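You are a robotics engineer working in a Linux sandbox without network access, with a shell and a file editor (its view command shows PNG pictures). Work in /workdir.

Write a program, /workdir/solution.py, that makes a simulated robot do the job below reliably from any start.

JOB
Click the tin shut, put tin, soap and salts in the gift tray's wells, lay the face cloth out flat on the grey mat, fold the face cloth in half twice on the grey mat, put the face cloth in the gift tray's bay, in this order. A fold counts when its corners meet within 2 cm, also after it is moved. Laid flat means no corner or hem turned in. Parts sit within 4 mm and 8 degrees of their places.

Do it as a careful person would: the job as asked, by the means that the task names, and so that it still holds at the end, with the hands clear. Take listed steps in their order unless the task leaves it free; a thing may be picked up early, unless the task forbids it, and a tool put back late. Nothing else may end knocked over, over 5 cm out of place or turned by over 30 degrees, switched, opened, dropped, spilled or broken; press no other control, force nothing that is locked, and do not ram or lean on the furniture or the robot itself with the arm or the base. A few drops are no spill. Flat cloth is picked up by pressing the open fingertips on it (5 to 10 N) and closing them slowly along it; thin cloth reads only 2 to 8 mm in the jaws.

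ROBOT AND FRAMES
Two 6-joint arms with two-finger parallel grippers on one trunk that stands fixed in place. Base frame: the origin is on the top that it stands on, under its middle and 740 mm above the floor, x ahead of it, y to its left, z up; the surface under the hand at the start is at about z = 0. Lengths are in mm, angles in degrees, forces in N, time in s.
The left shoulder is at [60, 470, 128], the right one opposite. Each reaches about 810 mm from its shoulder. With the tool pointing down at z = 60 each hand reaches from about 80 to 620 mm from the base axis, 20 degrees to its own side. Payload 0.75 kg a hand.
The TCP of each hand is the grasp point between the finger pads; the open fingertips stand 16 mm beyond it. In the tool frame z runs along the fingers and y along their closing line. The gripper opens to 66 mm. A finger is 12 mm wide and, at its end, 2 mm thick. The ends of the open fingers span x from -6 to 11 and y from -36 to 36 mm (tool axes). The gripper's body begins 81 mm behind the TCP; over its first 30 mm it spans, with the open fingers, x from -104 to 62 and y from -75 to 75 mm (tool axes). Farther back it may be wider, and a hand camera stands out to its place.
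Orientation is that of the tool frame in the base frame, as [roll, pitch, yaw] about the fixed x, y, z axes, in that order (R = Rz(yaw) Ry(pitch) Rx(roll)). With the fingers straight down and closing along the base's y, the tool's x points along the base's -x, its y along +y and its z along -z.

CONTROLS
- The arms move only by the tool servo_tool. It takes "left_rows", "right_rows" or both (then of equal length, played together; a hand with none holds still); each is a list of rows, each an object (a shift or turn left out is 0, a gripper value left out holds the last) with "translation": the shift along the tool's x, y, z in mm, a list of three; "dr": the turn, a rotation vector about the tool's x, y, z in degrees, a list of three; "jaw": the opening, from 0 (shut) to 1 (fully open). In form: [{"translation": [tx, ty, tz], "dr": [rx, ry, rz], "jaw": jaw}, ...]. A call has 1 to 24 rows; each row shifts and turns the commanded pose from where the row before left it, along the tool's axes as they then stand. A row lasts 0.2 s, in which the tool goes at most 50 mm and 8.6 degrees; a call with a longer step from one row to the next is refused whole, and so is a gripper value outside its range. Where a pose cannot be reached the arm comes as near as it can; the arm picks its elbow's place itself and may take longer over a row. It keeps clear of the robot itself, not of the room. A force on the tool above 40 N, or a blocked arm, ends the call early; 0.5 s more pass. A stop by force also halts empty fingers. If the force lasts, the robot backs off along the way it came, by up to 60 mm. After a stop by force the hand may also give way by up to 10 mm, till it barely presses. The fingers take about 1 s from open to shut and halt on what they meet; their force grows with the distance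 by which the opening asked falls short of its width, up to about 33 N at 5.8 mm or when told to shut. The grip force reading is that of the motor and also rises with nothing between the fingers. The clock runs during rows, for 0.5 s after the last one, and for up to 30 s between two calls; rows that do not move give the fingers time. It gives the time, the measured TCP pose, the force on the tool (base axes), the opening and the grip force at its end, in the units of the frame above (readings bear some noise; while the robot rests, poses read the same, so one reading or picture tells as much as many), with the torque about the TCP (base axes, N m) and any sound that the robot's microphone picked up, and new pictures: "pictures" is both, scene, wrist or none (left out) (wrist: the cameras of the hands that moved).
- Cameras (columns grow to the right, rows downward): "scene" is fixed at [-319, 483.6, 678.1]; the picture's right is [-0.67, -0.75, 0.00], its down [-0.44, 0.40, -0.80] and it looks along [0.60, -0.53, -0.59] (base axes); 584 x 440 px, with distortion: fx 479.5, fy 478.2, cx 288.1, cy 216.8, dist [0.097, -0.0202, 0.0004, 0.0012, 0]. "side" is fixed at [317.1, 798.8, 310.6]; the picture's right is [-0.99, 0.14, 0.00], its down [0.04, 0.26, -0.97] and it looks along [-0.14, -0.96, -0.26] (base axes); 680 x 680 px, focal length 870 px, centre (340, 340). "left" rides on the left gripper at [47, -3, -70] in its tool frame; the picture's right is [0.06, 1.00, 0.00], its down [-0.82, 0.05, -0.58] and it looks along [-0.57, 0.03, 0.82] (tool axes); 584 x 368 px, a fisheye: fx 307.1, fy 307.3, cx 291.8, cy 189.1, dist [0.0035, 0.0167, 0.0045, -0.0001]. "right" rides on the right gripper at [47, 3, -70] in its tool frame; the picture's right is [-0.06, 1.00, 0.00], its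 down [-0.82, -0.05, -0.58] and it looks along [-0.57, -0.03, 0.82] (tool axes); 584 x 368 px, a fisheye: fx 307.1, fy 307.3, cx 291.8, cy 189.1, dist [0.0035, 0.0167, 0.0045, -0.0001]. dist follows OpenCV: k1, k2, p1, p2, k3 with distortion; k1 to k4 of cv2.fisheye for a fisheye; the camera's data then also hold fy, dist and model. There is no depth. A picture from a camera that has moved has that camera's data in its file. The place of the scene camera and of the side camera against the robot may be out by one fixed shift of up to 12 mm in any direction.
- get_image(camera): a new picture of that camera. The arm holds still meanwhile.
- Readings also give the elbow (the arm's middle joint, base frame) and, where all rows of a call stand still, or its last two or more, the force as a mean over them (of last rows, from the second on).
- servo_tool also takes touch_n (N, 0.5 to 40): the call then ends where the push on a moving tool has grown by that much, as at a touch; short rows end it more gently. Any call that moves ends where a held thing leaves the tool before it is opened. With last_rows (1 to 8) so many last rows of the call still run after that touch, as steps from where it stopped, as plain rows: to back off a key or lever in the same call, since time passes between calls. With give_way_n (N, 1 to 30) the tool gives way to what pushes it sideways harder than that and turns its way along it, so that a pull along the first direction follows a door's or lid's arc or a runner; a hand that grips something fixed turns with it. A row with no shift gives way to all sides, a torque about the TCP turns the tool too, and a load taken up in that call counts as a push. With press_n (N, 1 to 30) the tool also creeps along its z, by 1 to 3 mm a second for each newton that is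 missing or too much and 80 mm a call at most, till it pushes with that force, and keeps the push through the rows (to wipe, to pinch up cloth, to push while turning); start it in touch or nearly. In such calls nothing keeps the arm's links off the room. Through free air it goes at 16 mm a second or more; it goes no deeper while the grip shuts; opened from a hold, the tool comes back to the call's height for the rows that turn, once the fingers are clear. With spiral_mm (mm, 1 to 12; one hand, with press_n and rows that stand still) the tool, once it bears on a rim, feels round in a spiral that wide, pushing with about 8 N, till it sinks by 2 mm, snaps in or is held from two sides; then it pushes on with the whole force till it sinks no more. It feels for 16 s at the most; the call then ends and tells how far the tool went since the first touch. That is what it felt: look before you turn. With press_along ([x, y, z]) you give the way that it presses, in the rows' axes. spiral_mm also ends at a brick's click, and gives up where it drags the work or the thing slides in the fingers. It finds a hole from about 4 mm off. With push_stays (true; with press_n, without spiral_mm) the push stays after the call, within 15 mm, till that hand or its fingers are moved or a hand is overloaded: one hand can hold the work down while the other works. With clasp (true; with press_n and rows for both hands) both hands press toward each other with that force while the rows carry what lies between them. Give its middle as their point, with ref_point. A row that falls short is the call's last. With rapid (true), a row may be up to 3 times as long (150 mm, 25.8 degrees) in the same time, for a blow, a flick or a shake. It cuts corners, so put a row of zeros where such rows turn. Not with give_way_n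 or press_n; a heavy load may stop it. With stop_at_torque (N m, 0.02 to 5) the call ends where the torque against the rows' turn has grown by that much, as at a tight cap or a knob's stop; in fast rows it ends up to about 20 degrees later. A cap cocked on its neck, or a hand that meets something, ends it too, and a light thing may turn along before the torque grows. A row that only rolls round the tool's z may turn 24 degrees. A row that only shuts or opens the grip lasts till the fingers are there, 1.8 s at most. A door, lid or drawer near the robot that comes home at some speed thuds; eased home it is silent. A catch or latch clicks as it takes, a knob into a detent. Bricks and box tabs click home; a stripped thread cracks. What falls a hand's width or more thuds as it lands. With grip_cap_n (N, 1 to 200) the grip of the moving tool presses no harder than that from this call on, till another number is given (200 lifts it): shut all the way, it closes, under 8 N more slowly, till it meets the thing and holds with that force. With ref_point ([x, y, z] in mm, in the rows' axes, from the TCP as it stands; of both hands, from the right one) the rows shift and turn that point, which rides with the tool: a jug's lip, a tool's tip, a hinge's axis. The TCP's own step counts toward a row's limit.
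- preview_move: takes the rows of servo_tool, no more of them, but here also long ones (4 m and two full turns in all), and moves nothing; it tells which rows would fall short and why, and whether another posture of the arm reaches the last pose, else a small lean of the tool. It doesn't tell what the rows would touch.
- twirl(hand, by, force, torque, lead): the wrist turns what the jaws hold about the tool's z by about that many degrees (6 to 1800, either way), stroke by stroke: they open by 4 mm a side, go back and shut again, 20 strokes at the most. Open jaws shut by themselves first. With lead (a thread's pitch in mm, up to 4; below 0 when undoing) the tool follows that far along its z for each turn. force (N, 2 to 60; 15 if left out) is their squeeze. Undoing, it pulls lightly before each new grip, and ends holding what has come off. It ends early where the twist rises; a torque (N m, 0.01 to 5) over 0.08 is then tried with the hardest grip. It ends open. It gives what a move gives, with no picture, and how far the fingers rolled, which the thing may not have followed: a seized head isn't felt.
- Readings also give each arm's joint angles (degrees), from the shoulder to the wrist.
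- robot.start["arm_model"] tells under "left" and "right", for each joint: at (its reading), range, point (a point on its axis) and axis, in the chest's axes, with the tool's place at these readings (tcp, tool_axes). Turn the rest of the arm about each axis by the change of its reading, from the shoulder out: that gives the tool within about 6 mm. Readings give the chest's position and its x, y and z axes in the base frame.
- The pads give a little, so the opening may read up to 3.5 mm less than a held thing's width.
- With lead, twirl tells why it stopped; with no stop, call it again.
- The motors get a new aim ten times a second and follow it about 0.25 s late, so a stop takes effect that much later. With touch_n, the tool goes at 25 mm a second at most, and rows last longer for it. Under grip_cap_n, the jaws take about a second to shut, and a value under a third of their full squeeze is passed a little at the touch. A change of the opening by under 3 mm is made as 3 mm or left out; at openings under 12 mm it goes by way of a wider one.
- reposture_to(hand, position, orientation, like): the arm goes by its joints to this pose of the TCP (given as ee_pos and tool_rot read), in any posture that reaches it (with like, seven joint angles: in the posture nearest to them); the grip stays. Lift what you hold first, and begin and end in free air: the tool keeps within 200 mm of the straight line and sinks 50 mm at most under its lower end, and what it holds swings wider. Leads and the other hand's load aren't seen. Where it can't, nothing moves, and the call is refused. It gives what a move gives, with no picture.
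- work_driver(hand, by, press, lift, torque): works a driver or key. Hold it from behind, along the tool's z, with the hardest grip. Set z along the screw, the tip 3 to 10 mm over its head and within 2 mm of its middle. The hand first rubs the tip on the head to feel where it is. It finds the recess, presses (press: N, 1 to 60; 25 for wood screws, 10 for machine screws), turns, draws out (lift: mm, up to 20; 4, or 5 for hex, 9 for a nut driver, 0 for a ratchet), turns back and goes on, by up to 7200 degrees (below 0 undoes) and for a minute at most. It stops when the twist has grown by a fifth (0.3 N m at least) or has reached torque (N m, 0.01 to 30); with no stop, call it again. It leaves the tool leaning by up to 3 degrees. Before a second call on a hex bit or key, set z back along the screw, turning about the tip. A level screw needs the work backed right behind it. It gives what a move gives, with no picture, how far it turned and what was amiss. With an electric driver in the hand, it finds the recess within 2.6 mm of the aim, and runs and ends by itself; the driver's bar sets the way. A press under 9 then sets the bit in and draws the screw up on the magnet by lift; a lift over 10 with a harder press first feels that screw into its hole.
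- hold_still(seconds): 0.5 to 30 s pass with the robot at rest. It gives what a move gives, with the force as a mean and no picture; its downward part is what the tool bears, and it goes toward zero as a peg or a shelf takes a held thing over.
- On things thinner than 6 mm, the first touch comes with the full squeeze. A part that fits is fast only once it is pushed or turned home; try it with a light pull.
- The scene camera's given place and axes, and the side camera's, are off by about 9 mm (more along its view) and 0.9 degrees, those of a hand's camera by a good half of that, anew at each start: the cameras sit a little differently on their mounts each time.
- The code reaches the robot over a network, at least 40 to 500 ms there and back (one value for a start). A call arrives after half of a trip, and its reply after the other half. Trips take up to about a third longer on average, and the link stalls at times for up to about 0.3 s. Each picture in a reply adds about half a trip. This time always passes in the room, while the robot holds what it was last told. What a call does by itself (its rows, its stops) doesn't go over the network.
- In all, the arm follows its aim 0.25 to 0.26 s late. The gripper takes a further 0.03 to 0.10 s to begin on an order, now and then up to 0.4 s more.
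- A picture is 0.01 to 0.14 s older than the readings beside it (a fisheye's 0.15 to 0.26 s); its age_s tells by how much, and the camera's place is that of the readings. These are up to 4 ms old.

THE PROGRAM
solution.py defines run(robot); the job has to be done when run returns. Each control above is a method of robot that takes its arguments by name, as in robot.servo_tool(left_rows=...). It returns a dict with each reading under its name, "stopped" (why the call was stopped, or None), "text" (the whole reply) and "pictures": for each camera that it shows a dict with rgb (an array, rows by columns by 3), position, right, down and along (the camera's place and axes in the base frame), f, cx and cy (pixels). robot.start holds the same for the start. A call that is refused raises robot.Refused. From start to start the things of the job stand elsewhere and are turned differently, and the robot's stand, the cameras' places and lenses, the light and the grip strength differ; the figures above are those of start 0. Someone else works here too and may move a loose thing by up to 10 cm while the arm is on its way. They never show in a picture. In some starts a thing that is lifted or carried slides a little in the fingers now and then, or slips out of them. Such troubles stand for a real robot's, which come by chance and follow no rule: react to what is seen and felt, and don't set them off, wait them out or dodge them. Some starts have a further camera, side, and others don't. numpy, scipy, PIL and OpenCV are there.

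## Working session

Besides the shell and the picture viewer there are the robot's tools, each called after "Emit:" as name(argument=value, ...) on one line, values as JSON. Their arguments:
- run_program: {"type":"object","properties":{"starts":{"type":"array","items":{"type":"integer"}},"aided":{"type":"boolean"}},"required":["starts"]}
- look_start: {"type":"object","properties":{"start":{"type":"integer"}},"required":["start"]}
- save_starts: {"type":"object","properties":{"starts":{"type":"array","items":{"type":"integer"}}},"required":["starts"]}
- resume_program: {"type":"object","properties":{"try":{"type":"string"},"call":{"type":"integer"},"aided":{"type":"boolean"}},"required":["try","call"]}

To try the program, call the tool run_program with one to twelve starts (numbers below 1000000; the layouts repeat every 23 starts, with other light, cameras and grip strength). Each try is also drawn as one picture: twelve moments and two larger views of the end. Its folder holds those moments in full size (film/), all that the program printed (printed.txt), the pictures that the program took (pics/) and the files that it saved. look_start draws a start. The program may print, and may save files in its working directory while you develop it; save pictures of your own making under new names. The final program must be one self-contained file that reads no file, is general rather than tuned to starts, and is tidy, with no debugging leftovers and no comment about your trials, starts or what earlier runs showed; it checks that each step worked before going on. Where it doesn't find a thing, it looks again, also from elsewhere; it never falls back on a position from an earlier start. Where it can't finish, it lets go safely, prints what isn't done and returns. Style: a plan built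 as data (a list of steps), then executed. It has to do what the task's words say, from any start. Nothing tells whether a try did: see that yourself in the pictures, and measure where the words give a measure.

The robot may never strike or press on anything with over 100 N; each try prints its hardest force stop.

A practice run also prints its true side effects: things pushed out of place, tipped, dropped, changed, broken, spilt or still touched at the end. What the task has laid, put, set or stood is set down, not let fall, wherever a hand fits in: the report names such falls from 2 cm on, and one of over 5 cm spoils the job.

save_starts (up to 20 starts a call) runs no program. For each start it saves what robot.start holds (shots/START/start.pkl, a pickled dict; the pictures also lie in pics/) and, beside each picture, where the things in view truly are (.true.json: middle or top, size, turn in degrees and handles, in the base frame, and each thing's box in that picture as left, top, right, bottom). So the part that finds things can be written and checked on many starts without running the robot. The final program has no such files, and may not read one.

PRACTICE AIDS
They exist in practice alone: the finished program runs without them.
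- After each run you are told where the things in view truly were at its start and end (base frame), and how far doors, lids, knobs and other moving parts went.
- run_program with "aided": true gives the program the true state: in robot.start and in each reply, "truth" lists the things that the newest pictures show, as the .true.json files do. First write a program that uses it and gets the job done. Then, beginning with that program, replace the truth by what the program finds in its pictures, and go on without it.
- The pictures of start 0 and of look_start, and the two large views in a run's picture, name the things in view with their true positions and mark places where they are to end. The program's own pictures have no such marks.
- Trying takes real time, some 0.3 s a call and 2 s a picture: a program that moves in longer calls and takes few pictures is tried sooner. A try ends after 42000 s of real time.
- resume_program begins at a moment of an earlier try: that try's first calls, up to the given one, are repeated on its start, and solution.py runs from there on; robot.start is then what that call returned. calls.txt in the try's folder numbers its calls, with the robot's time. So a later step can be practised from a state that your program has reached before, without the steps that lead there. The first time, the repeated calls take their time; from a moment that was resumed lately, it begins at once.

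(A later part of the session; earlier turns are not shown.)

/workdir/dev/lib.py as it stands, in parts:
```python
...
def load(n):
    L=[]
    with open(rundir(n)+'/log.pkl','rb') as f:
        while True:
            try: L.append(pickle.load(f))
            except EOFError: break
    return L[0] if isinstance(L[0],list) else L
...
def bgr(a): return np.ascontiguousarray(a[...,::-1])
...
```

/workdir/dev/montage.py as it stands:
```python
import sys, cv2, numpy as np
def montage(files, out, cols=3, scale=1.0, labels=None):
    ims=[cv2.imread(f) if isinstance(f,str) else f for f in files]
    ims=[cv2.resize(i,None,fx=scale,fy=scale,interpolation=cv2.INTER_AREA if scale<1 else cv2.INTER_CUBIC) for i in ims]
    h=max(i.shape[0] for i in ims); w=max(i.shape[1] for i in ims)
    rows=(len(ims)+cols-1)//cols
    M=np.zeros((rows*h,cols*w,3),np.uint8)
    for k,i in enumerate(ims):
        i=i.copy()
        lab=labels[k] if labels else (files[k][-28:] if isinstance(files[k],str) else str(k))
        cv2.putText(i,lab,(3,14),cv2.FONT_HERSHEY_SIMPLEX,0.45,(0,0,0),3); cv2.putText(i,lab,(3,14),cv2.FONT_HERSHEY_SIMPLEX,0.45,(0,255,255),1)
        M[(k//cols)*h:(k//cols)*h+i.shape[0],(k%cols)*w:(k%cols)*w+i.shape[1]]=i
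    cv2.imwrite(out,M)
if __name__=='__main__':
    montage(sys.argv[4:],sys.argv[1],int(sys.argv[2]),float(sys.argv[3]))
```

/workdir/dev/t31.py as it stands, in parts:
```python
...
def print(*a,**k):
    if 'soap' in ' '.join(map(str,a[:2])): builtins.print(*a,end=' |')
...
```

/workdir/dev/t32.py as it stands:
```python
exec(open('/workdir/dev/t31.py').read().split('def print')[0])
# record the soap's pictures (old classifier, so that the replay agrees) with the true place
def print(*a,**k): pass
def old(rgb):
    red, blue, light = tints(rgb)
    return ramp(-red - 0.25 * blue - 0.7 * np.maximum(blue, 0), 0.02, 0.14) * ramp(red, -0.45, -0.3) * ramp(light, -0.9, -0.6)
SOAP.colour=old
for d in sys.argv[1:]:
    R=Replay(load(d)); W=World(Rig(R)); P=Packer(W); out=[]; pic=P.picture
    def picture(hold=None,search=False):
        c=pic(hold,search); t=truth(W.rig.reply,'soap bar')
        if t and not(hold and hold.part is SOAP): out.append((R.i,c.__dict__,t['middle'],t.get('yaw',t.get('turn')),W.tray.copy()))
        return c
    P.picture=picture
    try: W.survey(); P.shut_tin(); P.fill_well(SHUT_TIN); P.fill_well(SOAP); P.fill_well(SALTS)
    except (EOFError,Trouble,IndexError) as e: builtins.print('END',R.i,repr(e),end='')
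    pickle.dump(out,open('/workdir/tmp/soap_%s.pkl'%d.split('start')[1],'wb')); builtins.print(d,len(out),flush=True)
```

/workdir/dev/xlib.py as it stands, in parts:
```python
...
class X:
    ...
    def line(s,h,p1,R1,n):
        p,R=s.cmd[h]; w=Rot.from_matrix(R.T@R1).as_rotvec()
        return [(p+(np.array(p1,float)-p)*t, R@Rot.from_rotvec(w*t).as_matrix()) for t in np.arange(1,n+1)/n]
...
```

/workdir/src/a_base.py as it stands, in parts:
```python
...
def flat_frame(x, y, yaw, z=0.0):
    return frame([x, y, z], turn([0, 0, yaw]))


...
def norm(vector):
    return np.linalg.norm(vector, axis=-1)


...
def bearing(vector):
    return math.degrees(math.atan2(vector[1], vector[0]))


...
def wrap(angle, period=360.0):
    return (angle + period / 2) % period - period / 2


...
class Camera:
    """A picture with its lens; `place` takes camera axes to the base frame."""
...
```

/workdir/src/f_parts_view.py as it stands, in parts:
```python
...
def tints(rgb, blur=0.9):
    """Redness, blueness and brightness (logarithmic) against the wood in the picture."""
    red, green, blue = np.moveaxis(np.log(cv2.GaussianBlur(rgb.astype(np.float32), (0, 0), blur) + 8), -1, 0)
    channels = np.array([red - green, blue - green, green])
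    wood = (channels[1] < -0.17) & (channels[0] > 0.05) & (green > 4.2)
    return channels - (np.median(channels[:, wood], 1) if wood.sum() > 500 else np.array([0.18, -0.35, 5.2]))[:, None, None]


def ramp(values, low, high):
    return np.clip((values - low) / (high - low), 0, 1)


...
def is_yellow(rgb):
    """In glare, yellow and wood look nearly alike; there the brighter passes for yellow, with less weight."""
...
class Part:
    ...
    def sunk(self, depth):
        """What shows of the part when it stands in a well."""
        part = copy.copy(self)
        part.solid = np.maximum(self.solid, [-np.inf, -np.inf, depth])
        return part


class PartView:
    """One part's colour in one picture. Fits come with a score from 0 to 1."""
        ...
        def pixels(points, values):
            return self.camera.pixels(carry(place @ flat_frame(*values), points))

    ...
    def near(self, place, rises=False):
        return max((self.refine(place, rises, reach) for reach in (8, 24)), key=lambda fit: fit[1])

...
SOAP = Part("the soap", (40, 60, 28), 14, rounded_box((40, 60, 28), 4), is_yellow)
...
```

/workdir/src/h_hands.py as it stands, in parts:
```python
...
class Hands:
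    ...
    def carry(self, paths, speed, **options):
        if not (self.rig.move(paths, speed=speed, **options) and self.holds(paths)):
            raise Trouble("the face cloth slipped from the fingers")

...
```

```bash
cd /workdir && cat dev/t31.py; cat dev/lib.py; cat dev/rs.py | head -40; python3 - <<'E'
exec(open('/workdir/dev/lib.py').read())
L=load('runs/035_start28')
for c in L:
    r=c[-1] if isinstance(c,(list,tuple)) else c
    if isinstance(r,dict) and r.get('truth'):
        for t in r['truth']: print(t)
        break
E
```

```text
exec(open('/workdir/dev/lib.py').read())
# replay the parts' part of a logged run through the present code as far as the calls agree; prints the soap's scores
import builtins
class Replay:
    def __init__(s,L): s.L=[r for r in L[1:] if r['name']!='get_image']; s.start=L[0]['out']; s.i=0
    def __getattr__(s,name):
        def call(**kw):
            r=s.L[s.i]; s.i+=1
            if {k:len(v) for k,v in kw.items() if 'rows' in k}.keys()!={k:len(v) for k,v in r['kw'].items() if 'rows' in k}.keys() or kw.get('pictures')!=r['kw'].get('pictures'): raise EOFError
            return r['out']
        return call
def print(*a,**k):
    if 'soap' in ' '.join(map(str,a[:2])): builtins.print(*a,end=' |')
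for d in sys.argv[1:]:
    builtins.print('\n',d[-10:],end=' '); R=Replay(load(d)); W=World(Rig(R)); P=Packer(W)
    try: W.survey(); P.shut_tin(); P.fill_well(SHUT_TIN); P.fill_well(SOAP)
    except (EOFError,Trouble,IndexError) as e: builtins.print('END',R.i,repr(e),end='')
import os
if os.path.exists('/workdir/tmp/m1.png'): os.remove('/workdir/tmp/m1.png')
import sys,glob,pickle,json; sys.path.insert(0,'/workdir/dev')
for _f in sorted(glob.glob('/workdir/src/[a-y]_*.py')): exec(compile(open(_f).read(),_f,'exec'))
from montage import montage
np.set_printoptions(suppress=True,linewidth=200,precision=2)
def rundir(n): return glob.glob('/workdir/runs/%03d_*'%n)[0] if isinstance(n,int) else n
def load(n):
    L=[]
    with open(rundir(n)+'/log.pkl','rb') as f:
        while True:
            try: L.append(pickle.load(f))
            except EOFError: break
    return L[0] if isinstance(L[0],list) else L
def truth(reply,name): return next((t for t in reply.get('truth',[]) if t['name']==name),None)
def bgr(a): return np.ascontiguousarray(a[...,::-1])
class FakeRobot:
    def __init__(s,start): s.start=start
def read_cal(path):
    return eval([l for l in open(path+'/trace.txt') if l.startswith('CAL')][-1][4:])
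def cam_of(L,k,side,cal):
    arm=Arm(side,L[0]['out']); o,m=cal[side[0].upper()]; arm.offsets=np.array(o); arm.mount=np.array(m); arm.update(L[k]['out'])
    c=Camera(L[k]['out']['pictures'][side]); c.place=arm.true_tool()@arm.mount; return c
def draw_view(v,im=None):
    c=v.camera; im=bgr(c.rgb).copy() if im is None else im
    for p,o in zip(c.pixels(raised(v.outline,3)),v.open): 
        x,y=np.round(p).astype(int)
        if 0<=y<im.shape[0] and 0<=x<im.shape[1]: im[y,x]=(0,255,0) if o else (0,0,255)
    for k in v.corners():
        a,b=np.round(c.pixels(raised([k.point,k.inside(30)],3))).astype(int); cv2.line(im,tuple(a),tuple(b),(255,0,0),1); cv2.putText(im,'%.1f'%k.flaw,tuple(a),0,.45,(255,255,255),1)
    return im

START0={13: {'stopped': None, 'time_s': 0.0, 'left_ee_pos': [288.2, 3.6, 212.5], 'left_tool_rot': [179.0, -0.5, 179.8], 'left_ft_force': [-0.6, 1.9, -0.9], 'left_ft_torque': [-0.01, -0.04, 0.02], 'left_finger_gap': 65.9, 'left_grasp_force': 0.1, 'left_joint angles': [63.9, 39.6, 0.0, 32.7, 0.1, 108.8, 63.6], 'left_elbow': [163.9, 257.0, 320.9], 'right_ee_pos': [336.7, -247.5, 254.8], 'right_tool_rot': [-179.5, -0.6, -179.8], 'right_ft_force': [-0.5, -0.6, -0.1], 'right_ft_torque': [0.01, 0.03, 0.0], 'right_finger_gap': 65.9, 'right_grasp_force': 0.0, 'right_joint angles': [38.8, -0.1, 0.0, 85.1, 0.0, 95.9, 38.6], 'right_elbow': [106.1, -433.0, 428.0], 'chest position': [-0.2, 0.0, 128.0], 'chest axes': [[1.0, 0.0004, 0.0], [-0.0004, 1.0, 0.0], [0.0, 0.0, 1.0]], 'arm_model': {'left': {'at': [63.92, 39.64, 0.0, 32.67, 0.06, 108.78, 63.64], 'range': [[-175.0, 175.0], [-104.0, 70.0], [0.0, 0.0], [2.0, 178.0], [-175.0, 175.0], [-105.0, 126.0], [-175.0, 175.0]], 'point': [[60.0, 470.0, -48.0], [60.0, 470.0, 0.0], [60.0, 470.0, 0.0], [164.3, 256.9, 193.1],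 [248.1, 85.8, 253.8], [290.0, 0.2, 284.2], [289.0, 2.0, 179.5]], 'axis': [[0.0, 0.0, -1.0], [0.8982, 0.4397, 0.0], [0.0, 0.0, 0.0], [0.8982, 0.4397, 0.0], [-0.4189, 0.8557, -0.3038], [0.8983, 0.4394, -0.001], [0.0093, -0.0168, 0.9998]], 'slides': [False, False, False, False, False, False, False], 'tcp': [288.2, 3.6, 84.5], 'tool_axes': [[-1.0, 0.0043, 0.0086], [0.0044, 0.9999, 0.0168], [-0.0085, 0.0168, -0.9998]]}, 'right': {'at': [38.82, -0.12, 0.0, 85.07, -0.02, 95.87, 38.64], 'range': [[-175.0, 175.0], [-104.0, 70.0], [0.0, 0.0], [2.0, 178.0], [-175.0, 175.0], [-105.0, 126.0], [-175.0, 175.0]], 'point': [[60.0, -470.0, -48.0], [60.0, -470.0, 0.0], [60.0, -470.0, 0.0], [105.9, -433.0, 300.2], [261.1, -308.2, 317.7], [338.8, -245.7, 326.5], [337.6, -246.7, 221.8]], 'axis': [[0.0, 0.0, 1.0], [-0.6269, 0.7791, 0.0], [0.0, 0.0, 0.0], [-0.6269, 0.7791, 0.0], [0.7761, 0.6245, 0.0879], [-0.6269, 0.7791, -0.0003], [-0.0111, -0.0093, -0.9999]], 'slides': [False, False, False, False, False, False, False], 'tcp': [336.6, -247.6, 126.8], 'tool_axes': [[-0.9999, -0.0023, 0.0104], [-0.0024, 1.0, -0.0093], [-0.0104, -0.0093, -0.9999]]}}, 'pictures': {'scene': {'position': [-342.5, -523.5, 870.2], 'right': [0.5635, -0.8261, 0.0], 'down': [-0.6163, -0.4203, -0.666], 'along': [0.5502, 0.3753, -0.7459], 'f': 457.7, 'cx': 288.1, 'cy': 216.8, 'fy': 456.5, 'dist': [0.097, -0.0202, 0.0004, 0.0012, 0.0], 'model': 'radial', 'age_s': 0.027, 'rgb': [[[0, 0, 0]]]}, 'right': {'position': [289.4, -242.8, 324.6], 'right': [0.0583, 0.9982, -0.0082], 'down': [0.8222, -0.0433, 0.5674], 'along': [0.5661, -0.0399, -0.8234], 'f': 307.1, 'cx': 291.8, 'cy': 189.1, 'fy': 307.3, 'dist': [0.0035, 0.0167, 0.0045, -0.0001], 'model': 'fisheye', 'age_s': 0.175, 'rgb': [[[0, 0, 0]]]}, 'left': {'position': [241.1,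 1.4, 282.8], 'right': [-0.0546, 0.9983, 0.0187], 'down': [0.8214, 0.0343, 0.5693], 'along': [0.5677, 0.0464, -0.8219], 'f': 307.1, 'cx': 291.8, 'cy': 189.1, 'fy': 307.3, 'dist': [0.0035, 0.0167, 0.0045, -0.0001], 'model': 'fisheye', 'age_s': 0.17, 'rgb': [[[0, 0, 0]]]}, 'side': {'position': [-344.0, 579.9, 454.5], 'right': [-0.7752, -0.6318, 0.0], 'down': [-0.2272, 0.2788, -0.9331], 'along': [0.5895, -0.7233, -0.3597], 'f': 768.9, 'cx': 340.0, 'cy': 340.0, 'age_s': 0.034, 'rgb': [[[0, 0, 0]]]}}}, 12: {'stopped': None, 'time_s': 0.0, 'left_ee_pos': [351.8, 26.7, 216.2], 'left_tool_rot': [179.7, -0.2, 179.8], 'left_ft_force': [0.2, 0.8, 0.0], 'left_ft_torque': [-0.05, 0.0, 0.02], 'left_finger_gap': 66.0, 'left_grasp_force': 0.1, 'left_joint angles': [56.6, 47.4, 0.0, 17.2, 0.0, 115.7, 56.4], 'left_elbow': [203.9, 252.0, 287.0], 'right_ee_pos': [341.1, -240.8, 249.8], 'right_tool_rot': [-179.5, -0.6, -179.8], 'right_ft_force': [0.2, 0.0, -0.6], 'right_ft_torque': [-0.03, 0.02, 0.03], 'right_finger_gap': 66.0, 'right_grasp_force': 0.0, 'right_joint angles': [39.2, 1.2, 0.0, 84.4, 0.0, 95.2, 38.9], 'right_elbow': [111.0, -428.0, 427.2], 'chest position': [0.0, 0.0, 128.1], 'chest axes': [[1.0, 0.0004, 0.0], [-0.0004, 1.0, 0.0], [0.0, 0.0, 1.0]], 'arm_model': {'left': {'at': [56.63, 47.38, 0.0, 17.24, 0.04, 115.74, 56.39], 'range': [[-175.0, 175.0], [-104.0, 70.0], [0.0, 0.0], [2.0, 178.0], [-175.0, 175.0], [-105.0, 126.0], [-175.0, 175.0]], 'point': [[60.0, 470.0, -48.0], [60.0, 470.0, 0.0], [60.0, 470.0, 0.0], [203.6, 252.0, 159.4], [303.0, 101.0, 245.1], [352.7, 25.6, 287.9], [352.3, 26.1, 183.2]], 'axis': [[0.0, 0.0, -1.0], [0.8352, 0.55, 0.0], [0.0, 0.0, 0.0], [0.8352, 0.55, 0.0], [-0.4969, 0.7545, -0.4286], [0.8353, 0.5497, -0.0007], [0.004, -0.0048, 1.0]], 'slides': [False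, False, False, False, False, False, False], 'tcp': [352.0, 26.6, 88.2], 'tool_axes': [[-1.0, 0.0038, 0.0032], [0.0038, 1.0, 0.0048], [-0.0032, 0.0048, -1.0]]}, 'right': {'at': [39.2, 1.24, 0.0, 84.37, 0.0, 95.21, 38.93], 'range': [[-175.0, 175.0], [-104.0, 70.0], [0.0, 0.0], [2.0, 178.0], [-175.0, 175.0], [-105.0, 126.0], [-175.0, 175.0]], 'point': [[60.0, -470.0, -48.0], [60.0, -470.0, 0.0], [60.0, -470.0, 0.0], [111.2, -428.3, 298.7], [265.7, -302.2, 314.0], [343.0, -239.2, 321.6], [341.8, -240.2, 216.9]], 'axis': [[0.0, 0.0, 1.0], [-0.632, 0.7749, 0.0], [0.0, 0.0, 0.0], [-0.632, 0.7749, 0.0], [0.7727, 0.6302, 0.0765], [-0.632, 0.7749, 0.0], [-0.011, -0.009, -0.9999]], 'slides': [False, False, False, False, False, False, False], 'tcp': [340.8, -241.0, 121.9], 'tool_axes': [[-0.9999, -0.0039, 0.0103], [-0.004, 1.0, -0.009], [-0.0102, -0.009, -0.9999]]}}, 'pictures': {'scene': {'position': [-26.1, -771.9, 874.4], 'right': [0.9339, -0.3575, 0.0], 'down': [-0.2767, -0.7228, -0.6332], 'along': [0.2264, 0.5914, -0.774], 'f': 451.8, 'cx': 288.1, 'cy': 216.8, 'fy': 450.6, 'dist': [0.097, -0.0202, 0.0004, 0.0012, 0.0], 'model': 'radial', 'age_s': 0.062, 'rgb': [[[0, 0, 0]]]}, 'right': {'position': [293.9, -238.5, 320.0], 'right': [0.0559, 0.9984, -0.0103], 'down': [0.8234, -0.0402, 0.5661], 'along': [0.5647, -0.0401, -0.8243], 'f': 307.1, 'cx': 291.8, 'cy': 189.1, 'fy': 307.3, 'dist': [0.0035, 0.0167, 0.0045, -0.0001], 'model': 'fisheye', 'age_s': 0.2, 'rgb': [[[0, 0, 0]]]}, 'left': {'position': [303.9, 23.2, 286.3], 'right': [-0.0557, 0.9984, 0.0044], 'down': [0.8194, 0.0432, 0.5715], 'along': [0.5705, 0.0354, -0.8205], 'f': 307.1, 'cx': 291.8, 'cy': 189.1, 'fy': 307.3, 'dist': [0.0035, 0.0167, 0.0045, -0.0001], 'model': 'fisheye', 'age_s': 0.195, 'rgb': [[[0, 0, 0]]]}, 'side':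 {'position': [436.4, -995.2, 511.1], 'right': [0.9192, 0.3939, 0.0], 'down': [0.195, -0.4551, -0.8688], 'along': [-0.3422, 0.7986, -0.4951], 'f': 758.1, 'cx': 340.0, 'cy': 340.0, 'age_s': 0.069, 'rgb': [[[0, 0, 0]]]}}}, 7: {'stopped': None, 'time_s': 0.0, 'left_ee_pos': [343.5, 78.3, 243.1], 'left_tool_rot': [179.2, -0.6, 179.7], 'left_ft_force': [0.3, -0.1, 0.6], 'left_ft_torque': [0.03, 0.02, -0.03], 'left_finger_gap': 66.0, 'left_grasp_force': 0.1, 'left_joint angles': [54.1, 29.1, 0.0, 45.0, 0.1, 106.8, 53.7], 'left_elbow': [175.9, 310.0, 360.9], 'right_ee_pos': [304.8, -285.9, 258.6], 'right_tool_rot': [-179.5, -0.6, -179.9], 'right_ft_force': [-0.3, 0.0, -0.4], 'right_ft_torque': [-0.03, 0.03, 0.01], 'right_finger_gap': 66.0, 'right_grasp_force': 0.0, 'right_joint angles': [36.9, -9.4, 0.0, 94.7, 0.0, 95.5, 36.8], 'right_elbow': [68.1, -464.0, 434.0], 'chest position': [-0.1, 0.2, 128.0], 'chest axes': [[1.0, 0.0, 0.0], [0.0, 1.0, 0.0], [0.0, 0.0, 1.0]], 'arm_model': {'left': {'at': [54.07, 29.15, 0.0, 45.03, 0.08, 106.81, 53.72], 'range': [[-175.0, 175.0], [-104.0, 70.0], [0.0, 0.0], [2.0, 178.0], [-175.0, 175.0], [-105.0, 126.0], [-175.0, 175.0]], 'point': [[60.0, 470.0, -48.0], [60.0, 470.0, 0.0], [60.0, 470.0, 0.0], [176.3, 309.6, 233.0], [289.2, 153.8, 287.6], [345.7, 75.9, 314.8], [344.5, 77.2, 210.1]], 'axis': [[0.0, 0.0, -1.0], [0.8097, 0.5868, 0.0], [0.0, 0.0, 0.0], [0.8097, 0.5868, 0.0], [-0.5646, 0.779, -0.2726], [0.8099, 0.5865, -0.0014], [0.0113, -0.0133, 0.9998]], 'slides': [False, False, False, False, False, False, False], 'tcp': [343.5, 78.5, 115.1], 'tool_axes': [[-0.9999, 0.0056, 0.0106], [0.0058, 0.9999, 0.0132], [-0.0105, 0.0133, -0.9999]]}, 'right': {'at': [36.94, -9.38, 0.0, 94.68, 0.0, 95.46, 36.78], 'range': [[-175.0, 175.0], [-104.0, 70.0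], [0.0, 0.0], [2.0, 178.0], [-175.0, 175.0], [-105.0, 126.0], [-175.0, 175.0]], 'point': [[60.0, -470.0, -48.0], [60.0, -470.0, 0.0], [60.0, -470.0, 0.0], [67.9, -464.1, 305.7], [227.2, -344.3, 322.1], [306.8, -284.4, 330.3], [305.7, -285.3, 225.6]], 'axis': [[0.0, 0.0, 1.0], [-0.6009, 0.7993, 0.0], [0.0, 0.0, 0.0], [-0.6009, 0.7993, 0.0], [0.7966, 0.5989, 0.0819], [-0.6009, 0.7993, 0.0], [-0.0107, -0.008, -0.9999]], 'slides': [False, False, False, False, False, False, False], 'tcp': [304.8, -286.0, 130.6], 'tool_axes': [[-1.0, -0.0019, 0.0099], [-0.002, 1.0, -0.008], [-0.0099, -0.008, -0.9999]]}}, 'pictures': {'scene': {'position': [-295.0, -1318.8, 1330.3], 'right': [0.9173, -0.3983, 0.0], 'down': [-0.2744, -0.632, -0.7248], 'along': [0.2887, 0.6648, -0.689], 'f': 585.8, 'cx': 288.1, 'cy': 216.8, 'fy': 584.3, 'dist': [0.097, -0.0202, 0.0004, 0.0012, 0.0], 'model': 'radial', 'age_s': 0.097, 'rgb': [[[0, 0, 0]]]}, 'right': {'position': [258.9, -284.0, 328.4], 'right': [0.0581, 0.9983, -0.0081], 'down': [0.8229, -0.0432, 0.5666], 'along': [0.5652, -0.0396, -0.824], 'f': 307.1, 'cx': 291.8, 'cy': 189.1, 'fy': 307.3, 'dist': [0.0035, 0.0167, 0.0045, -0.0001], 'model': 'fisheye', 'age_s': 0.195, 'rgb': [[[0, 0, 0]]]}, 'left': {'position': [297.0, 73.4, 313.5], 'right': [-0.0542, 0.9984, 0.0142], 'down': [0.8233, 0.0366, 0.5664], 'along': [0.565, 0.0424, -0.8239], 'f': 307.1, 'cx': 291.8, 'cy': 189.1, 'fy': 307.3, 'dist': [0.0035, 0.0167, 0.0045, -0.0001], 'model': 'fisheye', 'age_s': 0.185, 'rgb': [[[0, 0, 0]]]}, 'side': {'position': [274.8, 767.9, 442.6], 'right': [-0.9797, 0.2006, 0.0], 'down': [0.0904, 0.4413, -0.8928], 'along': [-0.1791, -0.8747, -0.4505], 'f': 903.2, 'cx': 340.0, 'cy': 340.0, 'age_s': 0.083, 'rgb': [[[0, 0, 0]]]}}}, 1: {'stopped': None, 'time_s': 0.0,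 'left_ee_pos': [341.3, 86.9, 213.5], 'left_tool_rot': [179.2, -0.6, 179.7], 'left_ft_force': [0.7, 0.1, -0.4], 'left_ft_torque': [0.01, 0.02, 0.0], 'left_finger_gap': 66.0, 'left_grasp_force': 0.0, 'left_joint angles': [53.7, 25.1, 0.0, 57.4, 0.0, 98.4, 53.3], 'left_elbow': [166.8, 324.0, 374.0], 'right_ee_pos': [357.1, -215.2, 215.1], 'right_tool_rot': [-179.4, -0.6, -179.7], 'right_ft_force': [0.5, 0.3, 0.7], 'right_ft_torque': [0.0, 0.0, -0.03], 'right_finger_gap': 66.0, 'right_grasp_force': 0.1, 'right_joint angles': [40.6, 6.7, 0.0, 84.1, 0.0, 90.1, 40.3], 'right_elbow': [131.9, -409.0, 418.9], 'chest position': [-0.1, -0.0, 127.8], 'chest axes': [[1.0, 0.0004, 0.0], [-0.0004, 1.0, 0.0], [0.0, 0.0, 1.0]], 'arm_model': {'left': {'at': [53.69, 25.13, 0.0, 57.43, 0.05, 98.44, 53.34], 'range': [[-175.0, 175.0], [-104.0, 70.0], [0.0, 0.0], [2.0, 178.0], [-175.0, 175.0], [-105.0, 126.0], [-175.0, 175.0]], 'point': [[60.0, 470.0, -48.0], [60.0, 470.0, 0.0], [60.0, 470.0, 0.0], [167.4, 323.9, 246.4], [284.8, 164.1, 272.3], [343.5, 84.2, 285.2], [342.3, 85.6, 180.5]], 'axis': [[0.0, 0.0, -1.0], [0.8058, 0.5921, 0.0], [0.0, 0.0, 0.0], [0.8058, 0.5921, 0.0], [-0.5872, 0.7991, -0.1295], [0.8059, 0.592, -0.0008], [0.011, -0.0136, 0.9998]], 'slides': [False, False, False, False, False, False, False], 'tcp': [341.4, 86.9, 85.5], 'tool_axes': [[-0.9999, 0.0053, 0.0103], [0.0055, 0.9999, 0.0135], [-0.0102, 0.0136, -0.9999]]}, 'right': {'at': [40.63, 6.71, 0.0, 84.12, 0.0, 90.07, 40.29], 'range': [[-175.0, 175.0], [-104.0, 70.0], [0.0, 0.0], [2.0, 178.0], [-175.0, 175.0], [-105.0, 126.0], [-175.0, 175.0]], 'point': [[60.0, -470.0, -48.0], [60.0, -470.0, 0.0], [60.0, -470.0, 0.0], [131.5, -408.7, 291.0], [283.3, -278.4, 288.1], [359.1, -213.3, 286.7], [357.9, -214.4, 181.9]], 'axis':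 [[0.0, 0.0, 1.0], [-0.6512, 0.7589, 0.0], [0.0, 0.0, 0.0], [-0.6512, 0.7589, 0.0], [0.7589, 0.6511, -0.0145], [-0.6512, 0.7589, 0.0], [-0.012, -0.0102, -0.9999]], 'slides': [False, False, False, False, False, False, False], 'tcp': [356.8, -215.4, 86.9], 'tool_axes': [[-0.9999, -0.0051, 0.0112], [-0.0052, 0.9999, -0.0102], [-0.0112, -0.0102, -0.9999]]}}, 'pictures': {'scene': {'position': [-288.0, -849.2, 1051.0], 'right': [0.8201, -0.5723, 0.0], 'down': [-0.4046, -0.5798, -0.7072], 'along': [0.4047, 0.58, -0.707], 'f': 585.8, 'cx': 288.1, 'cy': 216.8, 'fy': 584.3, 'dist': [0.097, -0.0202, 0.0004, 0.0012, 0.0], 'model': 'radial', 'age_s': 0.106, 'rgb': [[[0, 0, 0]]]}, 'right': {'position': [311.5, -212.6, 285.0], 'right': [0.0543, 0.9985, -0.0129], 'down': [0.8241, -0.0375, 0.5651], 'along': [0.5638, -0.0414, -0.825], 'f': 307.1, 'cx': 291.8, 'cy': 189.1, 'fy': 307.3, 'dist': [0.0035, 0.0167, 0.0045, -0.0001], 'model': 'fisheye', 'age_s': 0.252, 'rgb': [[[0, 0, 0]]]}, 'left': {'position': [295.7, 82.6, 283.7], 'right': [-0.0546, 0.9984, 0.0122], 'down': [0.8236, 0.0382, 0.5659], 'along': [0.5645, 0.041, -0.8244], 'f': 307.1, 'cx': 291.8, 'cy': 189.1, 'fy': 307.3, 'dist': [0.0035, 0.0167, 0.0045, -0.0001], 'model': 'fisheye', 'age_s': 0.239, 'rgb': [[[0, 0, 0]]]}, 'side': {'position': [501.0, -926.3, 321.5], 'right': [0.9454, 0.3258, 0.0], 'down': [0.0779, -0.2259, -0.971], 'along': [-0.3164, 0.918, -0.2389], 'f': 907.3, 'cx': 340.0, 'cy': 340.0, 'age_s': 0.111, 'rgb': [[[0, 0, 0]]]}}}, 6: {'stopped': None, 'time_s': 0.0, 'left_ee_pos': [321.0, 146.2, 241.0], 'left_tool_rot': [179.3, -0.5, 179.8], 'left_ft_force': [0.0, -0.1, 1.5], 'left_ft_torque': [-0.02, -0.01, -0.04], 'left_finger_gap': 66.0, 'left_grasp_force': 0.1, 'left_joint angles': [51.1, 12.0, 0.0, 71.8, 0.0, 97.0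, 50.9], 'left_elbow': [136.1, 375.8, 409.0], 'right_ee_pos': [314.4, -159.8, 214.5], 'right_tool_rot': [-179.5, -0.7, -179.7], 'right_ft_force': [1.2, 0.0, -0.3], 'right_ft_torque': [0.04, -0.06, -0.02], 'right_finger_gap': 66.0, 'right_grasp_force': 0.0, 'right_joint angles': [50.6, 8.7, 0.0, 81.6, 0.2, 90.6, 50.2], 'right_elbow': [126.0, -389.0, 416.1], 'chest position': [0.0, -0.1, 127.9], 'chest axes': [[1.0, 0.0004, 0.0], [-0.0004, 1.0, 0.0], [0.0, 0.0, 1.0]], 'arm_model': {'left': {'at': [51.14, 12.04, 0.0, 71.84, 0.01, 96.99, 50.89], 'range': [[-175.0, 175.0], [-104.0, 70.0], [0.0, 0.0], [2.0, 178.0], [-175.0, 175.0], [-105.0, 126.0], [-175.0, 175.0]], 'point': [[60.0, 470.0, -48.0], [60.0, 470.0, 0.0], [60.0, 470.0, 0.0], [135.8, 375.9, 281.0], [260.6, 221.1, 302.3], [323.0, 143.6, 313.0], [322.0, 144.9, 208.2]], 'axis': [[0.0, 0.0, -1.0], [0.7787, 0.6274, 0.0], [0.0, 0.0, 0.0], [0.7787, 0.6274, 0.0], [-0.6239, 0.7743, -0.1065], [0.7787, 0.6274, -0.0001], [0.0097, -0.0119, 0.9999]], 'slides': [False, False, False, False, False, False, False], 'tcp': [321.1, 146.0, 113.2], 'tool_axes': [[-1.0, 0.0036, 0.009], [0.0037, 0.9999, 0.0118], [-0.0089, 0.0119, -0.9999]]}, 'right': {'at': [50.56, 8.69, 0.0, 81.59, 0.2, 90.59, 50.21], 'range': [[-175.0, 175.0], [-104.0, 70.0], [0.0, 0.0], [2.0, 178.0], [-175.0, 175.0], [-105.0, 126.0], [-175.0, 175.0]], 'point': [[60.0, -470.0, -48.0], [60.0, -470.0, 0.0], [60.0, -470.0, 0.0], [126.2, -389.5, 287.6], [253.3, -235.1, 286.6], [316.8, -157.8, 286.1], [315.5, -158.8, 181.4]], 'axis': [[0.0, 0.0, 1.0], [-0.7723, 0.6353, 0.0], [0.0, 0.0, 0.0], [-0.7723, 0.6353, 0.0], [0.6352, 0.7723, -0.0049], [-0.7723, 0.6353, 0.0035], [-0.0124, -0.0095, -0.9999]], 'slides': [False, False, False, False, False, False, False], 'tcp': [314.4, -159.7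, 86.4], 'tool_axes': [[-0.9999, -0.0053, 0.0116], [-0.0054, 0.9999, -0.0095], [-0.0116, -0.0095, -0.9999]]}}, 'pictures': {'scene': {'position': [-305.4, 316.1, 856.5], 'right': [-0.5289, -0.8487, 0.0], 'down': [-0.6813, 0.4246, -0.5963], 'along': [0.5061, -0.3154, -0.8028], 'f': 585.8, 'cx': 288.1, 'cy': 216.8, 'fy': 584.3, 'dist': [0.097, -0.0202, 0.0004, 0.0012, 0.0], 'model': 'radial', 'age_s': 0.02, 'rgb': [[[0, 0, 0]]]}, 'right': {'position': [269.4, -156.3, 284.3], 'right': [0.0554, 0.9984, -0.0101], 'down': [0.8236, -0.04, 0.5659], 'along': [0.5645, -0.0397, -0.8244], 'f': 307.1, 'cx': 291.8, 'cy': 189.1, 'fy': 307.3, 'dist': [0.0035, 0.0167, 0.0045, -0.0001], 'model': 'fisheye', 'age_s': 0.2, 'rgb': [[[0, 0, 0]]]}, 'left': {'position': [275.7, 142.4, 311.4], 'right': [-0.0552, 0.9984, 0.0125], 'down': [0.8218, 0.0384, 0.5685], 'along': [0.5671, 0.0417, -0.8226], 'f': 307.1, 'cx': 291.8, 'cy': 189.1, 'fy': 307.3, 'dist': [0.0035, 0.0167, 0.0045, -0.0001], 'model': 'fisheye', 'age_s': 0.199, 'rgb': [[[0, 0, 0]]]}, 'side': {'position': [560.6, 712.8, 351.1], 'right': [-0.8712, 0.491, 0.0], 'down': [0.14, 0.2484, -0.9585], 'along': [-0.4706, -0.835, -0.2851], 'f': 799.2, 'cx': 340.0, 'cy': 340.0, 'age_s': 0.049, 'rgb': [[[0, 0, 0]]]}}}, 8: {'stopped': None, 'time_s': 0.0, 'left_ee_pos': [396.8, 469.9, 285.4], 'left_tool_rot': [179.9, -0.8, 179.7], 'left_ft_force': [0.3, 0.2, 0.6], 'left_ft_torque': [-0.04, 0.01, -0.03], 'left_finger_gap': 65.9, 'left_grasp_force': 0.0, 'left_joint angles': [0.1, -2.8, 0.0, 82.3, -0.1, 101.3, -0.2], 'left_elbow': [105.1, 470.1, 431.0], 'right_ee_pos': [288.9, -386.0, 292.4], 'right_tool_rot': [-179.8, -0.6, 180.0], 'right_ft_force': [0.8, 0.0, 0.2], 'right_ft_torque': [0.0, -0.04, -0.02], 'right_finger_gap': 65.9, 'right_grasp_force':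 0.1, 'right_joint angles': [20.2, -20.2, 0.0, 98.3, 0.0, 102.6, 20.1], 'right_elbow': [15.0, -486.0, 430.1], 'chest position': [-0.0, 0.0, 128.1], 'chest axes': [[1.0, 0.0004, 0.0], [-0.0004, 1.0, 0.0], [0.0, 0.0, 1.0]], 'arm_model': {'left': {'at': [0.14, -2.81, 0.0, 82.3, -0.13, 101.35, -0.21], 'range': [[-175.0, 175.0], [-104.0, 70.0], [0.0, 0.0], [2.0, 178.0], [-175.0, 175.0], [-105.0, 126.0], [-175.0, 175.0]], 'point': [[60.0, 470.0, -48.0], [60.0, 470.0, 0.0], [60.0, 470.0, 0.0], [104.8, 469.9, 302.6], [301.4, 469.4, 339.1], [399.7, 469.2, 357.3], [398.2, 469.4, 252.6]], 'axis': [[0.0, 0.0, -1.0], [0.0025, 1.0, 0.0], [0.0, 0.0, 0.0], [0.0025, 1.0, 0.0], [-0.9832, 0.0024, -0.1825], [0.002, 1.0, 0.0022], [0.0145, -0.0022, 0.9999]], 'slides': [False, False, False, False, False, False, False], 'tcp': [396.9, 469.6, 157.6], 'tool_axes': [[-0.9999, 0.0049, 0.0137], [0.0049, 1.0, 0.0021], [-0.0137, 0.0022, -0.9999]]}, 'right': {'at': [20.17, -20.22, 0.0, 98.32, -0.01, 102.57, 20.1], 'range': [[-175.0, 175.0], [-104.0, 70.0], [0.0, 0.0], [2.0, 178.0], [-175.0, 175.0], [-105.0, 126.0], [-175.0, 175.0]], 'point': [[60.0, -470.0, -48.0], [60.0, -470.0, 0.0], [60.0, -470.0, 0.0], [15.1, -486.5, 302.1], [198.8, -419.0, 343.4], [290.7, -385.3, 364.0], [289.5, -385.7, 259.2]], 'axis': [[0.0, 0.0, 1.0], [-0.3448, 0.9387, 0.0], [0.0, 0.0, 0.0], [-0.3448, 0.9387, 0.0], [0.9185, 0.3374, 0.2061], [-0.3448, 0.9387, -0.0001], [-0.011, -0.0041, -0.9999]], 'slides': [False, False, False, False, False, False, False], 'tcp': [288.6, -386.1, 164.2], 'tool_axes': [[-0.9999, -0.0003, 0.0102], [-0.0004, 1.0, -0.0041], [-0.0102, -0.0041, -0.9999]]}}, 'pictures': {'scene': {'position': [150.8, 647.8, 885.3], 'right': [-0.9882, -0.1532, 0.0], 'down': [-0.1172, 0.7563, -0.6437], 'along': [0.0986,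 -0.6361, -0.7653], 'f': 473.5, 'cx': 288.1, 'cy': 216.8, 'fy': 472.3, 'dist': [0.097, -0.0202, 0.0004, 0.0012, 0.0], 'model': 'radial', 'age_s': 0.108, 'rgb': [[[0, 0, 0]]]}, 'right': {'position': [241.0, -383.2, 362.3], 'right': [0.0598, 0.9982, -0.0036], 'down': [0.8225, -0.0472, 0.5666], 'along': [0.5655, -0.0369, -0.8239], 'f': 307.1, 'cx': 291.8, 'cy': 189.1, 'fy': 307.3, 'dist': [0.0035, 0.0167, 0.0045, -0.0001], 'model': 'fisheye', 'age_s': 0.204, 'rgb': [[[0, 0, 0]]]}, 'left': {'position': [349.3, 467.3, 356.2], 'right': [-0.0546, 0.9985, 0.0043], 'down': [0.8248, 0.0427, 0.5639], 'along': [0.5629, 0.0343, -0.8259], 'f': 307.1, 'cx': 291.8, 'cy': 189.1, 'fy': 307.3, 'dist': [0.0035, 0.0167, 0.0045, -0.0001], 'model': 'fisheye', 'age_s': 0.232, 'rgb': [[[0, 0, 0]]]}, 'side': {'position': [198.8, -995.7, 498.3], 'right': [0.9999, -0.0128, 0.0], 'down': [-0.0058, -0.4559, -0.89], 'along': [0.0114, 0.8899, -0.456], 'f': 826.7, 'cx': 340.0, 'cy': 340.0, 'age_s': 0.108, 'rgb': [[[0, 0, 0]]]}}}}

def resumed(robot,s):
    now=robot.start; robot.start=START0[s]; _,rig,W,L,R=quick(robot); rig.reply=now
    for a in W.arms: a.update(now); a.goal=a.pose(); a.aimed=a.joints
    P=Packer(W); F=Folder(W,P); mat,slack=W.mat[:2,3],(np.array(MAT_SIZE)-CLOTH_SIDE)/2-10
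    F.goal=np.array([mat[0]+slack[0],np.clip(-195,mat[1]-slack[1],mat[1]+slack[1])])
    return rig,W,L,R,P,F,F.hands
```

```bash
cd /workdir; python3 - <<'E'
exec(open('/workdir/dev/lib.py').read())
L=load('runs/035_start28')
for t in L[0]['out']['truth']: print(str(t)[:420])
E
```

```text
{'name': 'scrub tin', 'centre': [288.0, 172.0, 23.0], 'size': [50.0, 50.0, 34.0], 'yaw': 105.0, 'tilt': 0, 'foot_top_z': [6.0, 40.0]}
{'name': 'soap bar', 'centre': [354.0, 290.0, 20.0], 'size': [40.0, 60.0, 28.0], 'yaw': 97.0, 'tilt': 0, 'foot_top_z': [6.0, 34.0]}
{'name': 'bath salt tube', 'centre': [261.0, 268.0, 37.0], 'size': [25.0, 25.0, 62.0], 'yaw': 105.0, 'tilt': 0, 'foot_top_z': [6.0, 68.0]}
{'name': 'tin lid', 'centre': [381.0, 198.0, 12.0], 'size': [52.0, 52.0, 12.0], 'yaw': 105.0, 'tilt': 0, 'foot_top_z': [6.0, 19.0]}
{'name': 'face cloth', 'centre': [271.0, -333.0, 21.0], 'corners': [[178.0, -399.0, 5.0], [326.0, -413.0, 3.0], [285.0, -192.0, 3.0], [203.0, -232.0, 20.0]], 'top_z': 59.0, 'own_corners': [[260.0, -407.0, 5.0], [327.0, -338.0, 3.0], [285.0, -192.0, 3.0], [178.0, -399.0, 5.0]], 'lies_open': 0.35}
{'name': 'grey mat', 'top': [185.0, -60.0, 0.0], 'size': [360.0, 380.0], 'yaw': 90.0}
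{'name': "gift tray's bay", 'top': [327.0, 233.0, 6.0], 'size': [208.0, 206.0], 'yaw': 105.0}
{'name': 'gift tray', 'centre': [287.0, 223.0, 12.0], 'size': [220.0, 300.0, 24.0], 'yaw': 105.0, 'tilt': 0, 'foot_top_z': [0.0, 24.0]}
{'name': 'cotton bud pot', 'centre': [675.0, -330.0, 48.0], 'size': [74.0, 74.0, 95.0], 'yaw': -75.0, 'tilt': 0, 'foot_top_z': [0.0, 95.0]}
```

```bash
cd /workdir && sed -i "s/t\['middle'\]/t['centre']/" dev/t32.py && (time (python3 dev/t32.py runs/035_start28 runs/035_start23 runs/035_start32 runs/035_start24 runs/035_start26 runs/035_start29 & python3 dev/t32.py runs/035_start34 runs/035_start35 runs/035_start30 runs/035_start31 runs/035_start36 runs/035_start42; wait)) 2>&1 | tail -20
```

```text
runs/035_start34 17
END 114 Trouble('the soap did not go into the well')runs/035_start28 31
runs/035_start35 21
runs/035_start23 25
runs/035_start30 15
runs/035_start32 19
runs/035_start31 15
runs/035_start24 15
runs/035_start36 15
runs/035_start26 16
runs/035_start42 15
runs/035_start29 16

real	1m41.547s
user	3m6.366s
sys	0m0.702s
```

```bash
cd /workdir && cat > dev/t33.py <<'E'
exec(open('/workdir/dev/lib.py').read())
def old(rgb):
    red, blue, light = tints(rgb)
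    return ramp(-red - 0.25 * blue - 0.7 * np.maximum(blue, 0), 0.02, 0.14) * ramp(red, -0.45, -0.3) * ramp(light, -0.9, -0.6)
rng=np.random.default_rng(0)
for s in sys.argv[1:]:
    out=pickle.load(open('/workdir/tmp/soap_%s.pkl'%s,'rb')); line=[]
    for i,d,c,yaw,tray in out:
        cam=Camera.__new__(Camera); cam.__dict__=d
        part=SOAP.sunk(10) if 24<c[2]<30 else SOAP
        T=flat_frame(c[0],c[1],yaw,c[2]-14)
        px=cam.pixels(np.array(c)); 
        if not(20<px[0]<564 and 20<px[1]<348): continue
        res=[]
        for f in(old,is_yellow):
            part.colour=f; p,sc=PartView(part,cam).near(T@flat_frame(3,-2,3))
            res.append((sc,norm((p-T)[:2,3]),wrap(bearing(p[:,0])-yaw,180)))
        if min(res[0][0],res[1][0])<0.7 or abs(res[0][1]-res[1][1])>1.5: line.append('%d: %.2f/%.1f/%.0f>%.2f/%.1f/%.0f'%(i,*res[0],*res[1]))
    print(s,len(out),' | '.join(line),flush=True)
E
(python3 dev/t33.py 28 23 32 24 26 29 & python3 dev/t33.py 34 35 30 31 36 42; wait)
```

```text
34 17 54: 0.27/4.2/1>0.27/4.2/1 | 57: 0.61/5.0/1>0.61/5.0/1
28 31 45: 0.61/1.6/-0>0.83/1.4/-0 | 73: 0.98/3.0/-0>0.69/3.0/-0 | 87: 0.37/0.4/-1>0.88/0.5/-1 | 89: 0.35/2.0/-2>0.33/1.9/-2 | 91: 0.06/1.6/10>0.05/1.1/9 | 93: 0.24/3.1/1>0.78/1.6/-1 | 98: 0.33/2.0/-2>0.31/2.0/-1 | 100: 0.07/2.6/11>0.06/5.7/15 | 102: 0.29/3.0/0>0.29/3.0/0 | 104: 0.56/1.3/-1>0.96/1.4/-1 | 107: 0.34/2.3/-0>0.34/2.3/-0 | 109: 0.06/0.9/3>0.06/1.1/0 | 111: 0.27/3.0/0>0.27/3.0/0 | 113: 0.52/1.1/-1>0.52/1.1/-1
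35 21 23: 0.11/4.7/4>0.11/4.7/4 | 37: 0.32/5.5/0>0.32/5.5/0 | 38: 0.11/6.0/-0>0.11/6.0/-0 | 52: 0.46/5.1/0>0.92/5.2/0 | 56: 0.69/4.7/1>0.84/4.7/1 | 69: 0.29/5.9/-0>0.90/5.9/-0 | 86: 0.08/8.4/0>0.67/6.5/0 | 100: 0.56/6.3/0>0.95/6.4/0
23 25 19: 0.82/4.0/1>0.48/4.0/1 | 104: 0.97/2.3/1>0.65/2.3/1 | 111: 0.16/2.1/-0>0.16/2.1/-0
30 15 52: 0.59/2.5/-1>0.97/2.5/-1 | 73: 0.35/2.6/-1>0.36/2.6/-1
32 19 70: 0.43/2.8/-0>0.94/3.0/1 | 87: 0.58/3.1/1>0.58/3.1/1
31 15 25: 0.62/5.6/0>0.62/5.6/0 | 30: 0.64/5.7/0>0.64/5.7/0 | 44: 0.68/5.0/-0>0.68/5.0/-0 | 45: 0.61/5.7/0>0.58/5.7/0 | 59: 0.97/4.1/0>0.69/4.1/0 | 80: 0.09/2.1/-3>0.09/2.1/-3
24 15 72: 0.87/4.8/-0>0.67/5.0/-0 | 77: 0.16/5.0/-1>0.16/5.0/-1
36 15 18: 0.68/8.9/-0>0.68/8.9/-0 | 23: 0.54/9.8/-1>0.52/9.8/-1 | 37: 0.34/9.8/-2>0.34/9.8/-2 | 38: 0.15/8.7/-5>0.15/8.7/-5 | 43: 0.45/14.3/-2>0.45/14.3/-2 | 51: 0.00/12.7/2>0.00/12.7/2
26 16 17: 0.65/10.1/1>0.60/10.1/1 | 18: 0.64/9.8/0>0.64/9.8/0 | 53: 0.93/9.5/-0>0.63/2.9/-0 | 67: 0.19/10.6/0>0.19/10.6/0
42 15 72: 0.64/0.8/-1>0.64/0.8/-1 | 77: 0.13/2.5/0>0.13/2.5/0
29 16 86: 0.24/6.5/-0>0.24/6.6/-0
```

```bash
cd /workdir && cat > dev/t34.py <<'E'
exec(open('/workdir/dev/lib.py').read())
ims=[]
for a in sys.argv[1:]:
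    s,k=a.split(':'); out=pickle.load(open('/workdir/tmp/soap_%s.pkl'%s,'rb'))
    for i,d,c,yaw,tray in out:
        if i==int(k):
            cam=Camera.__new__(Camera); cam.__dict__=d
            part=SOAP.sunk(10) if 24<c[2]<30 else SOAP
            T=flat_frame(c[0],c[1],yaw,c[2]-14); v=PartView(part,cam); p,sc=v.near(T)
            im=bgr(cam.rgb).copy(); m=np.dstack([(is_yellow(cam.rgb)*255).astype(np.uint8)]*3); m[~v.clear]=(120,0,0)
            h=cv2.convexHull(cam.pixels(carry(p,part.solid)).astype(np.int32)); cv2.polylines(m,[h],True,(0,0,255),1)
            cv2.putText(m,'%s %.2f z%d'%(a,sc,c[2]),(10,30),0,.9,(0,255,0),2)
            ims.append(cv2.resize(np.hstack([im,m]),None,fx=.5,fy=.5,interpolation=cv2.INTER_AREA))
while len(ims)%3: ims.append(ims[0]*0)
cv2.imwrite('/workdir/tmp/m1.png',np.vstack([np.hstack(ims[i:i+3]) for i in range(0,len(ims),3)]))
E
python3 dev/t34.py 28:73 28:87 28:89 28:91 28:102 28:113 23:19 23:104 26:53 31:59 35:86 30:73
```

```text
(no output)
```

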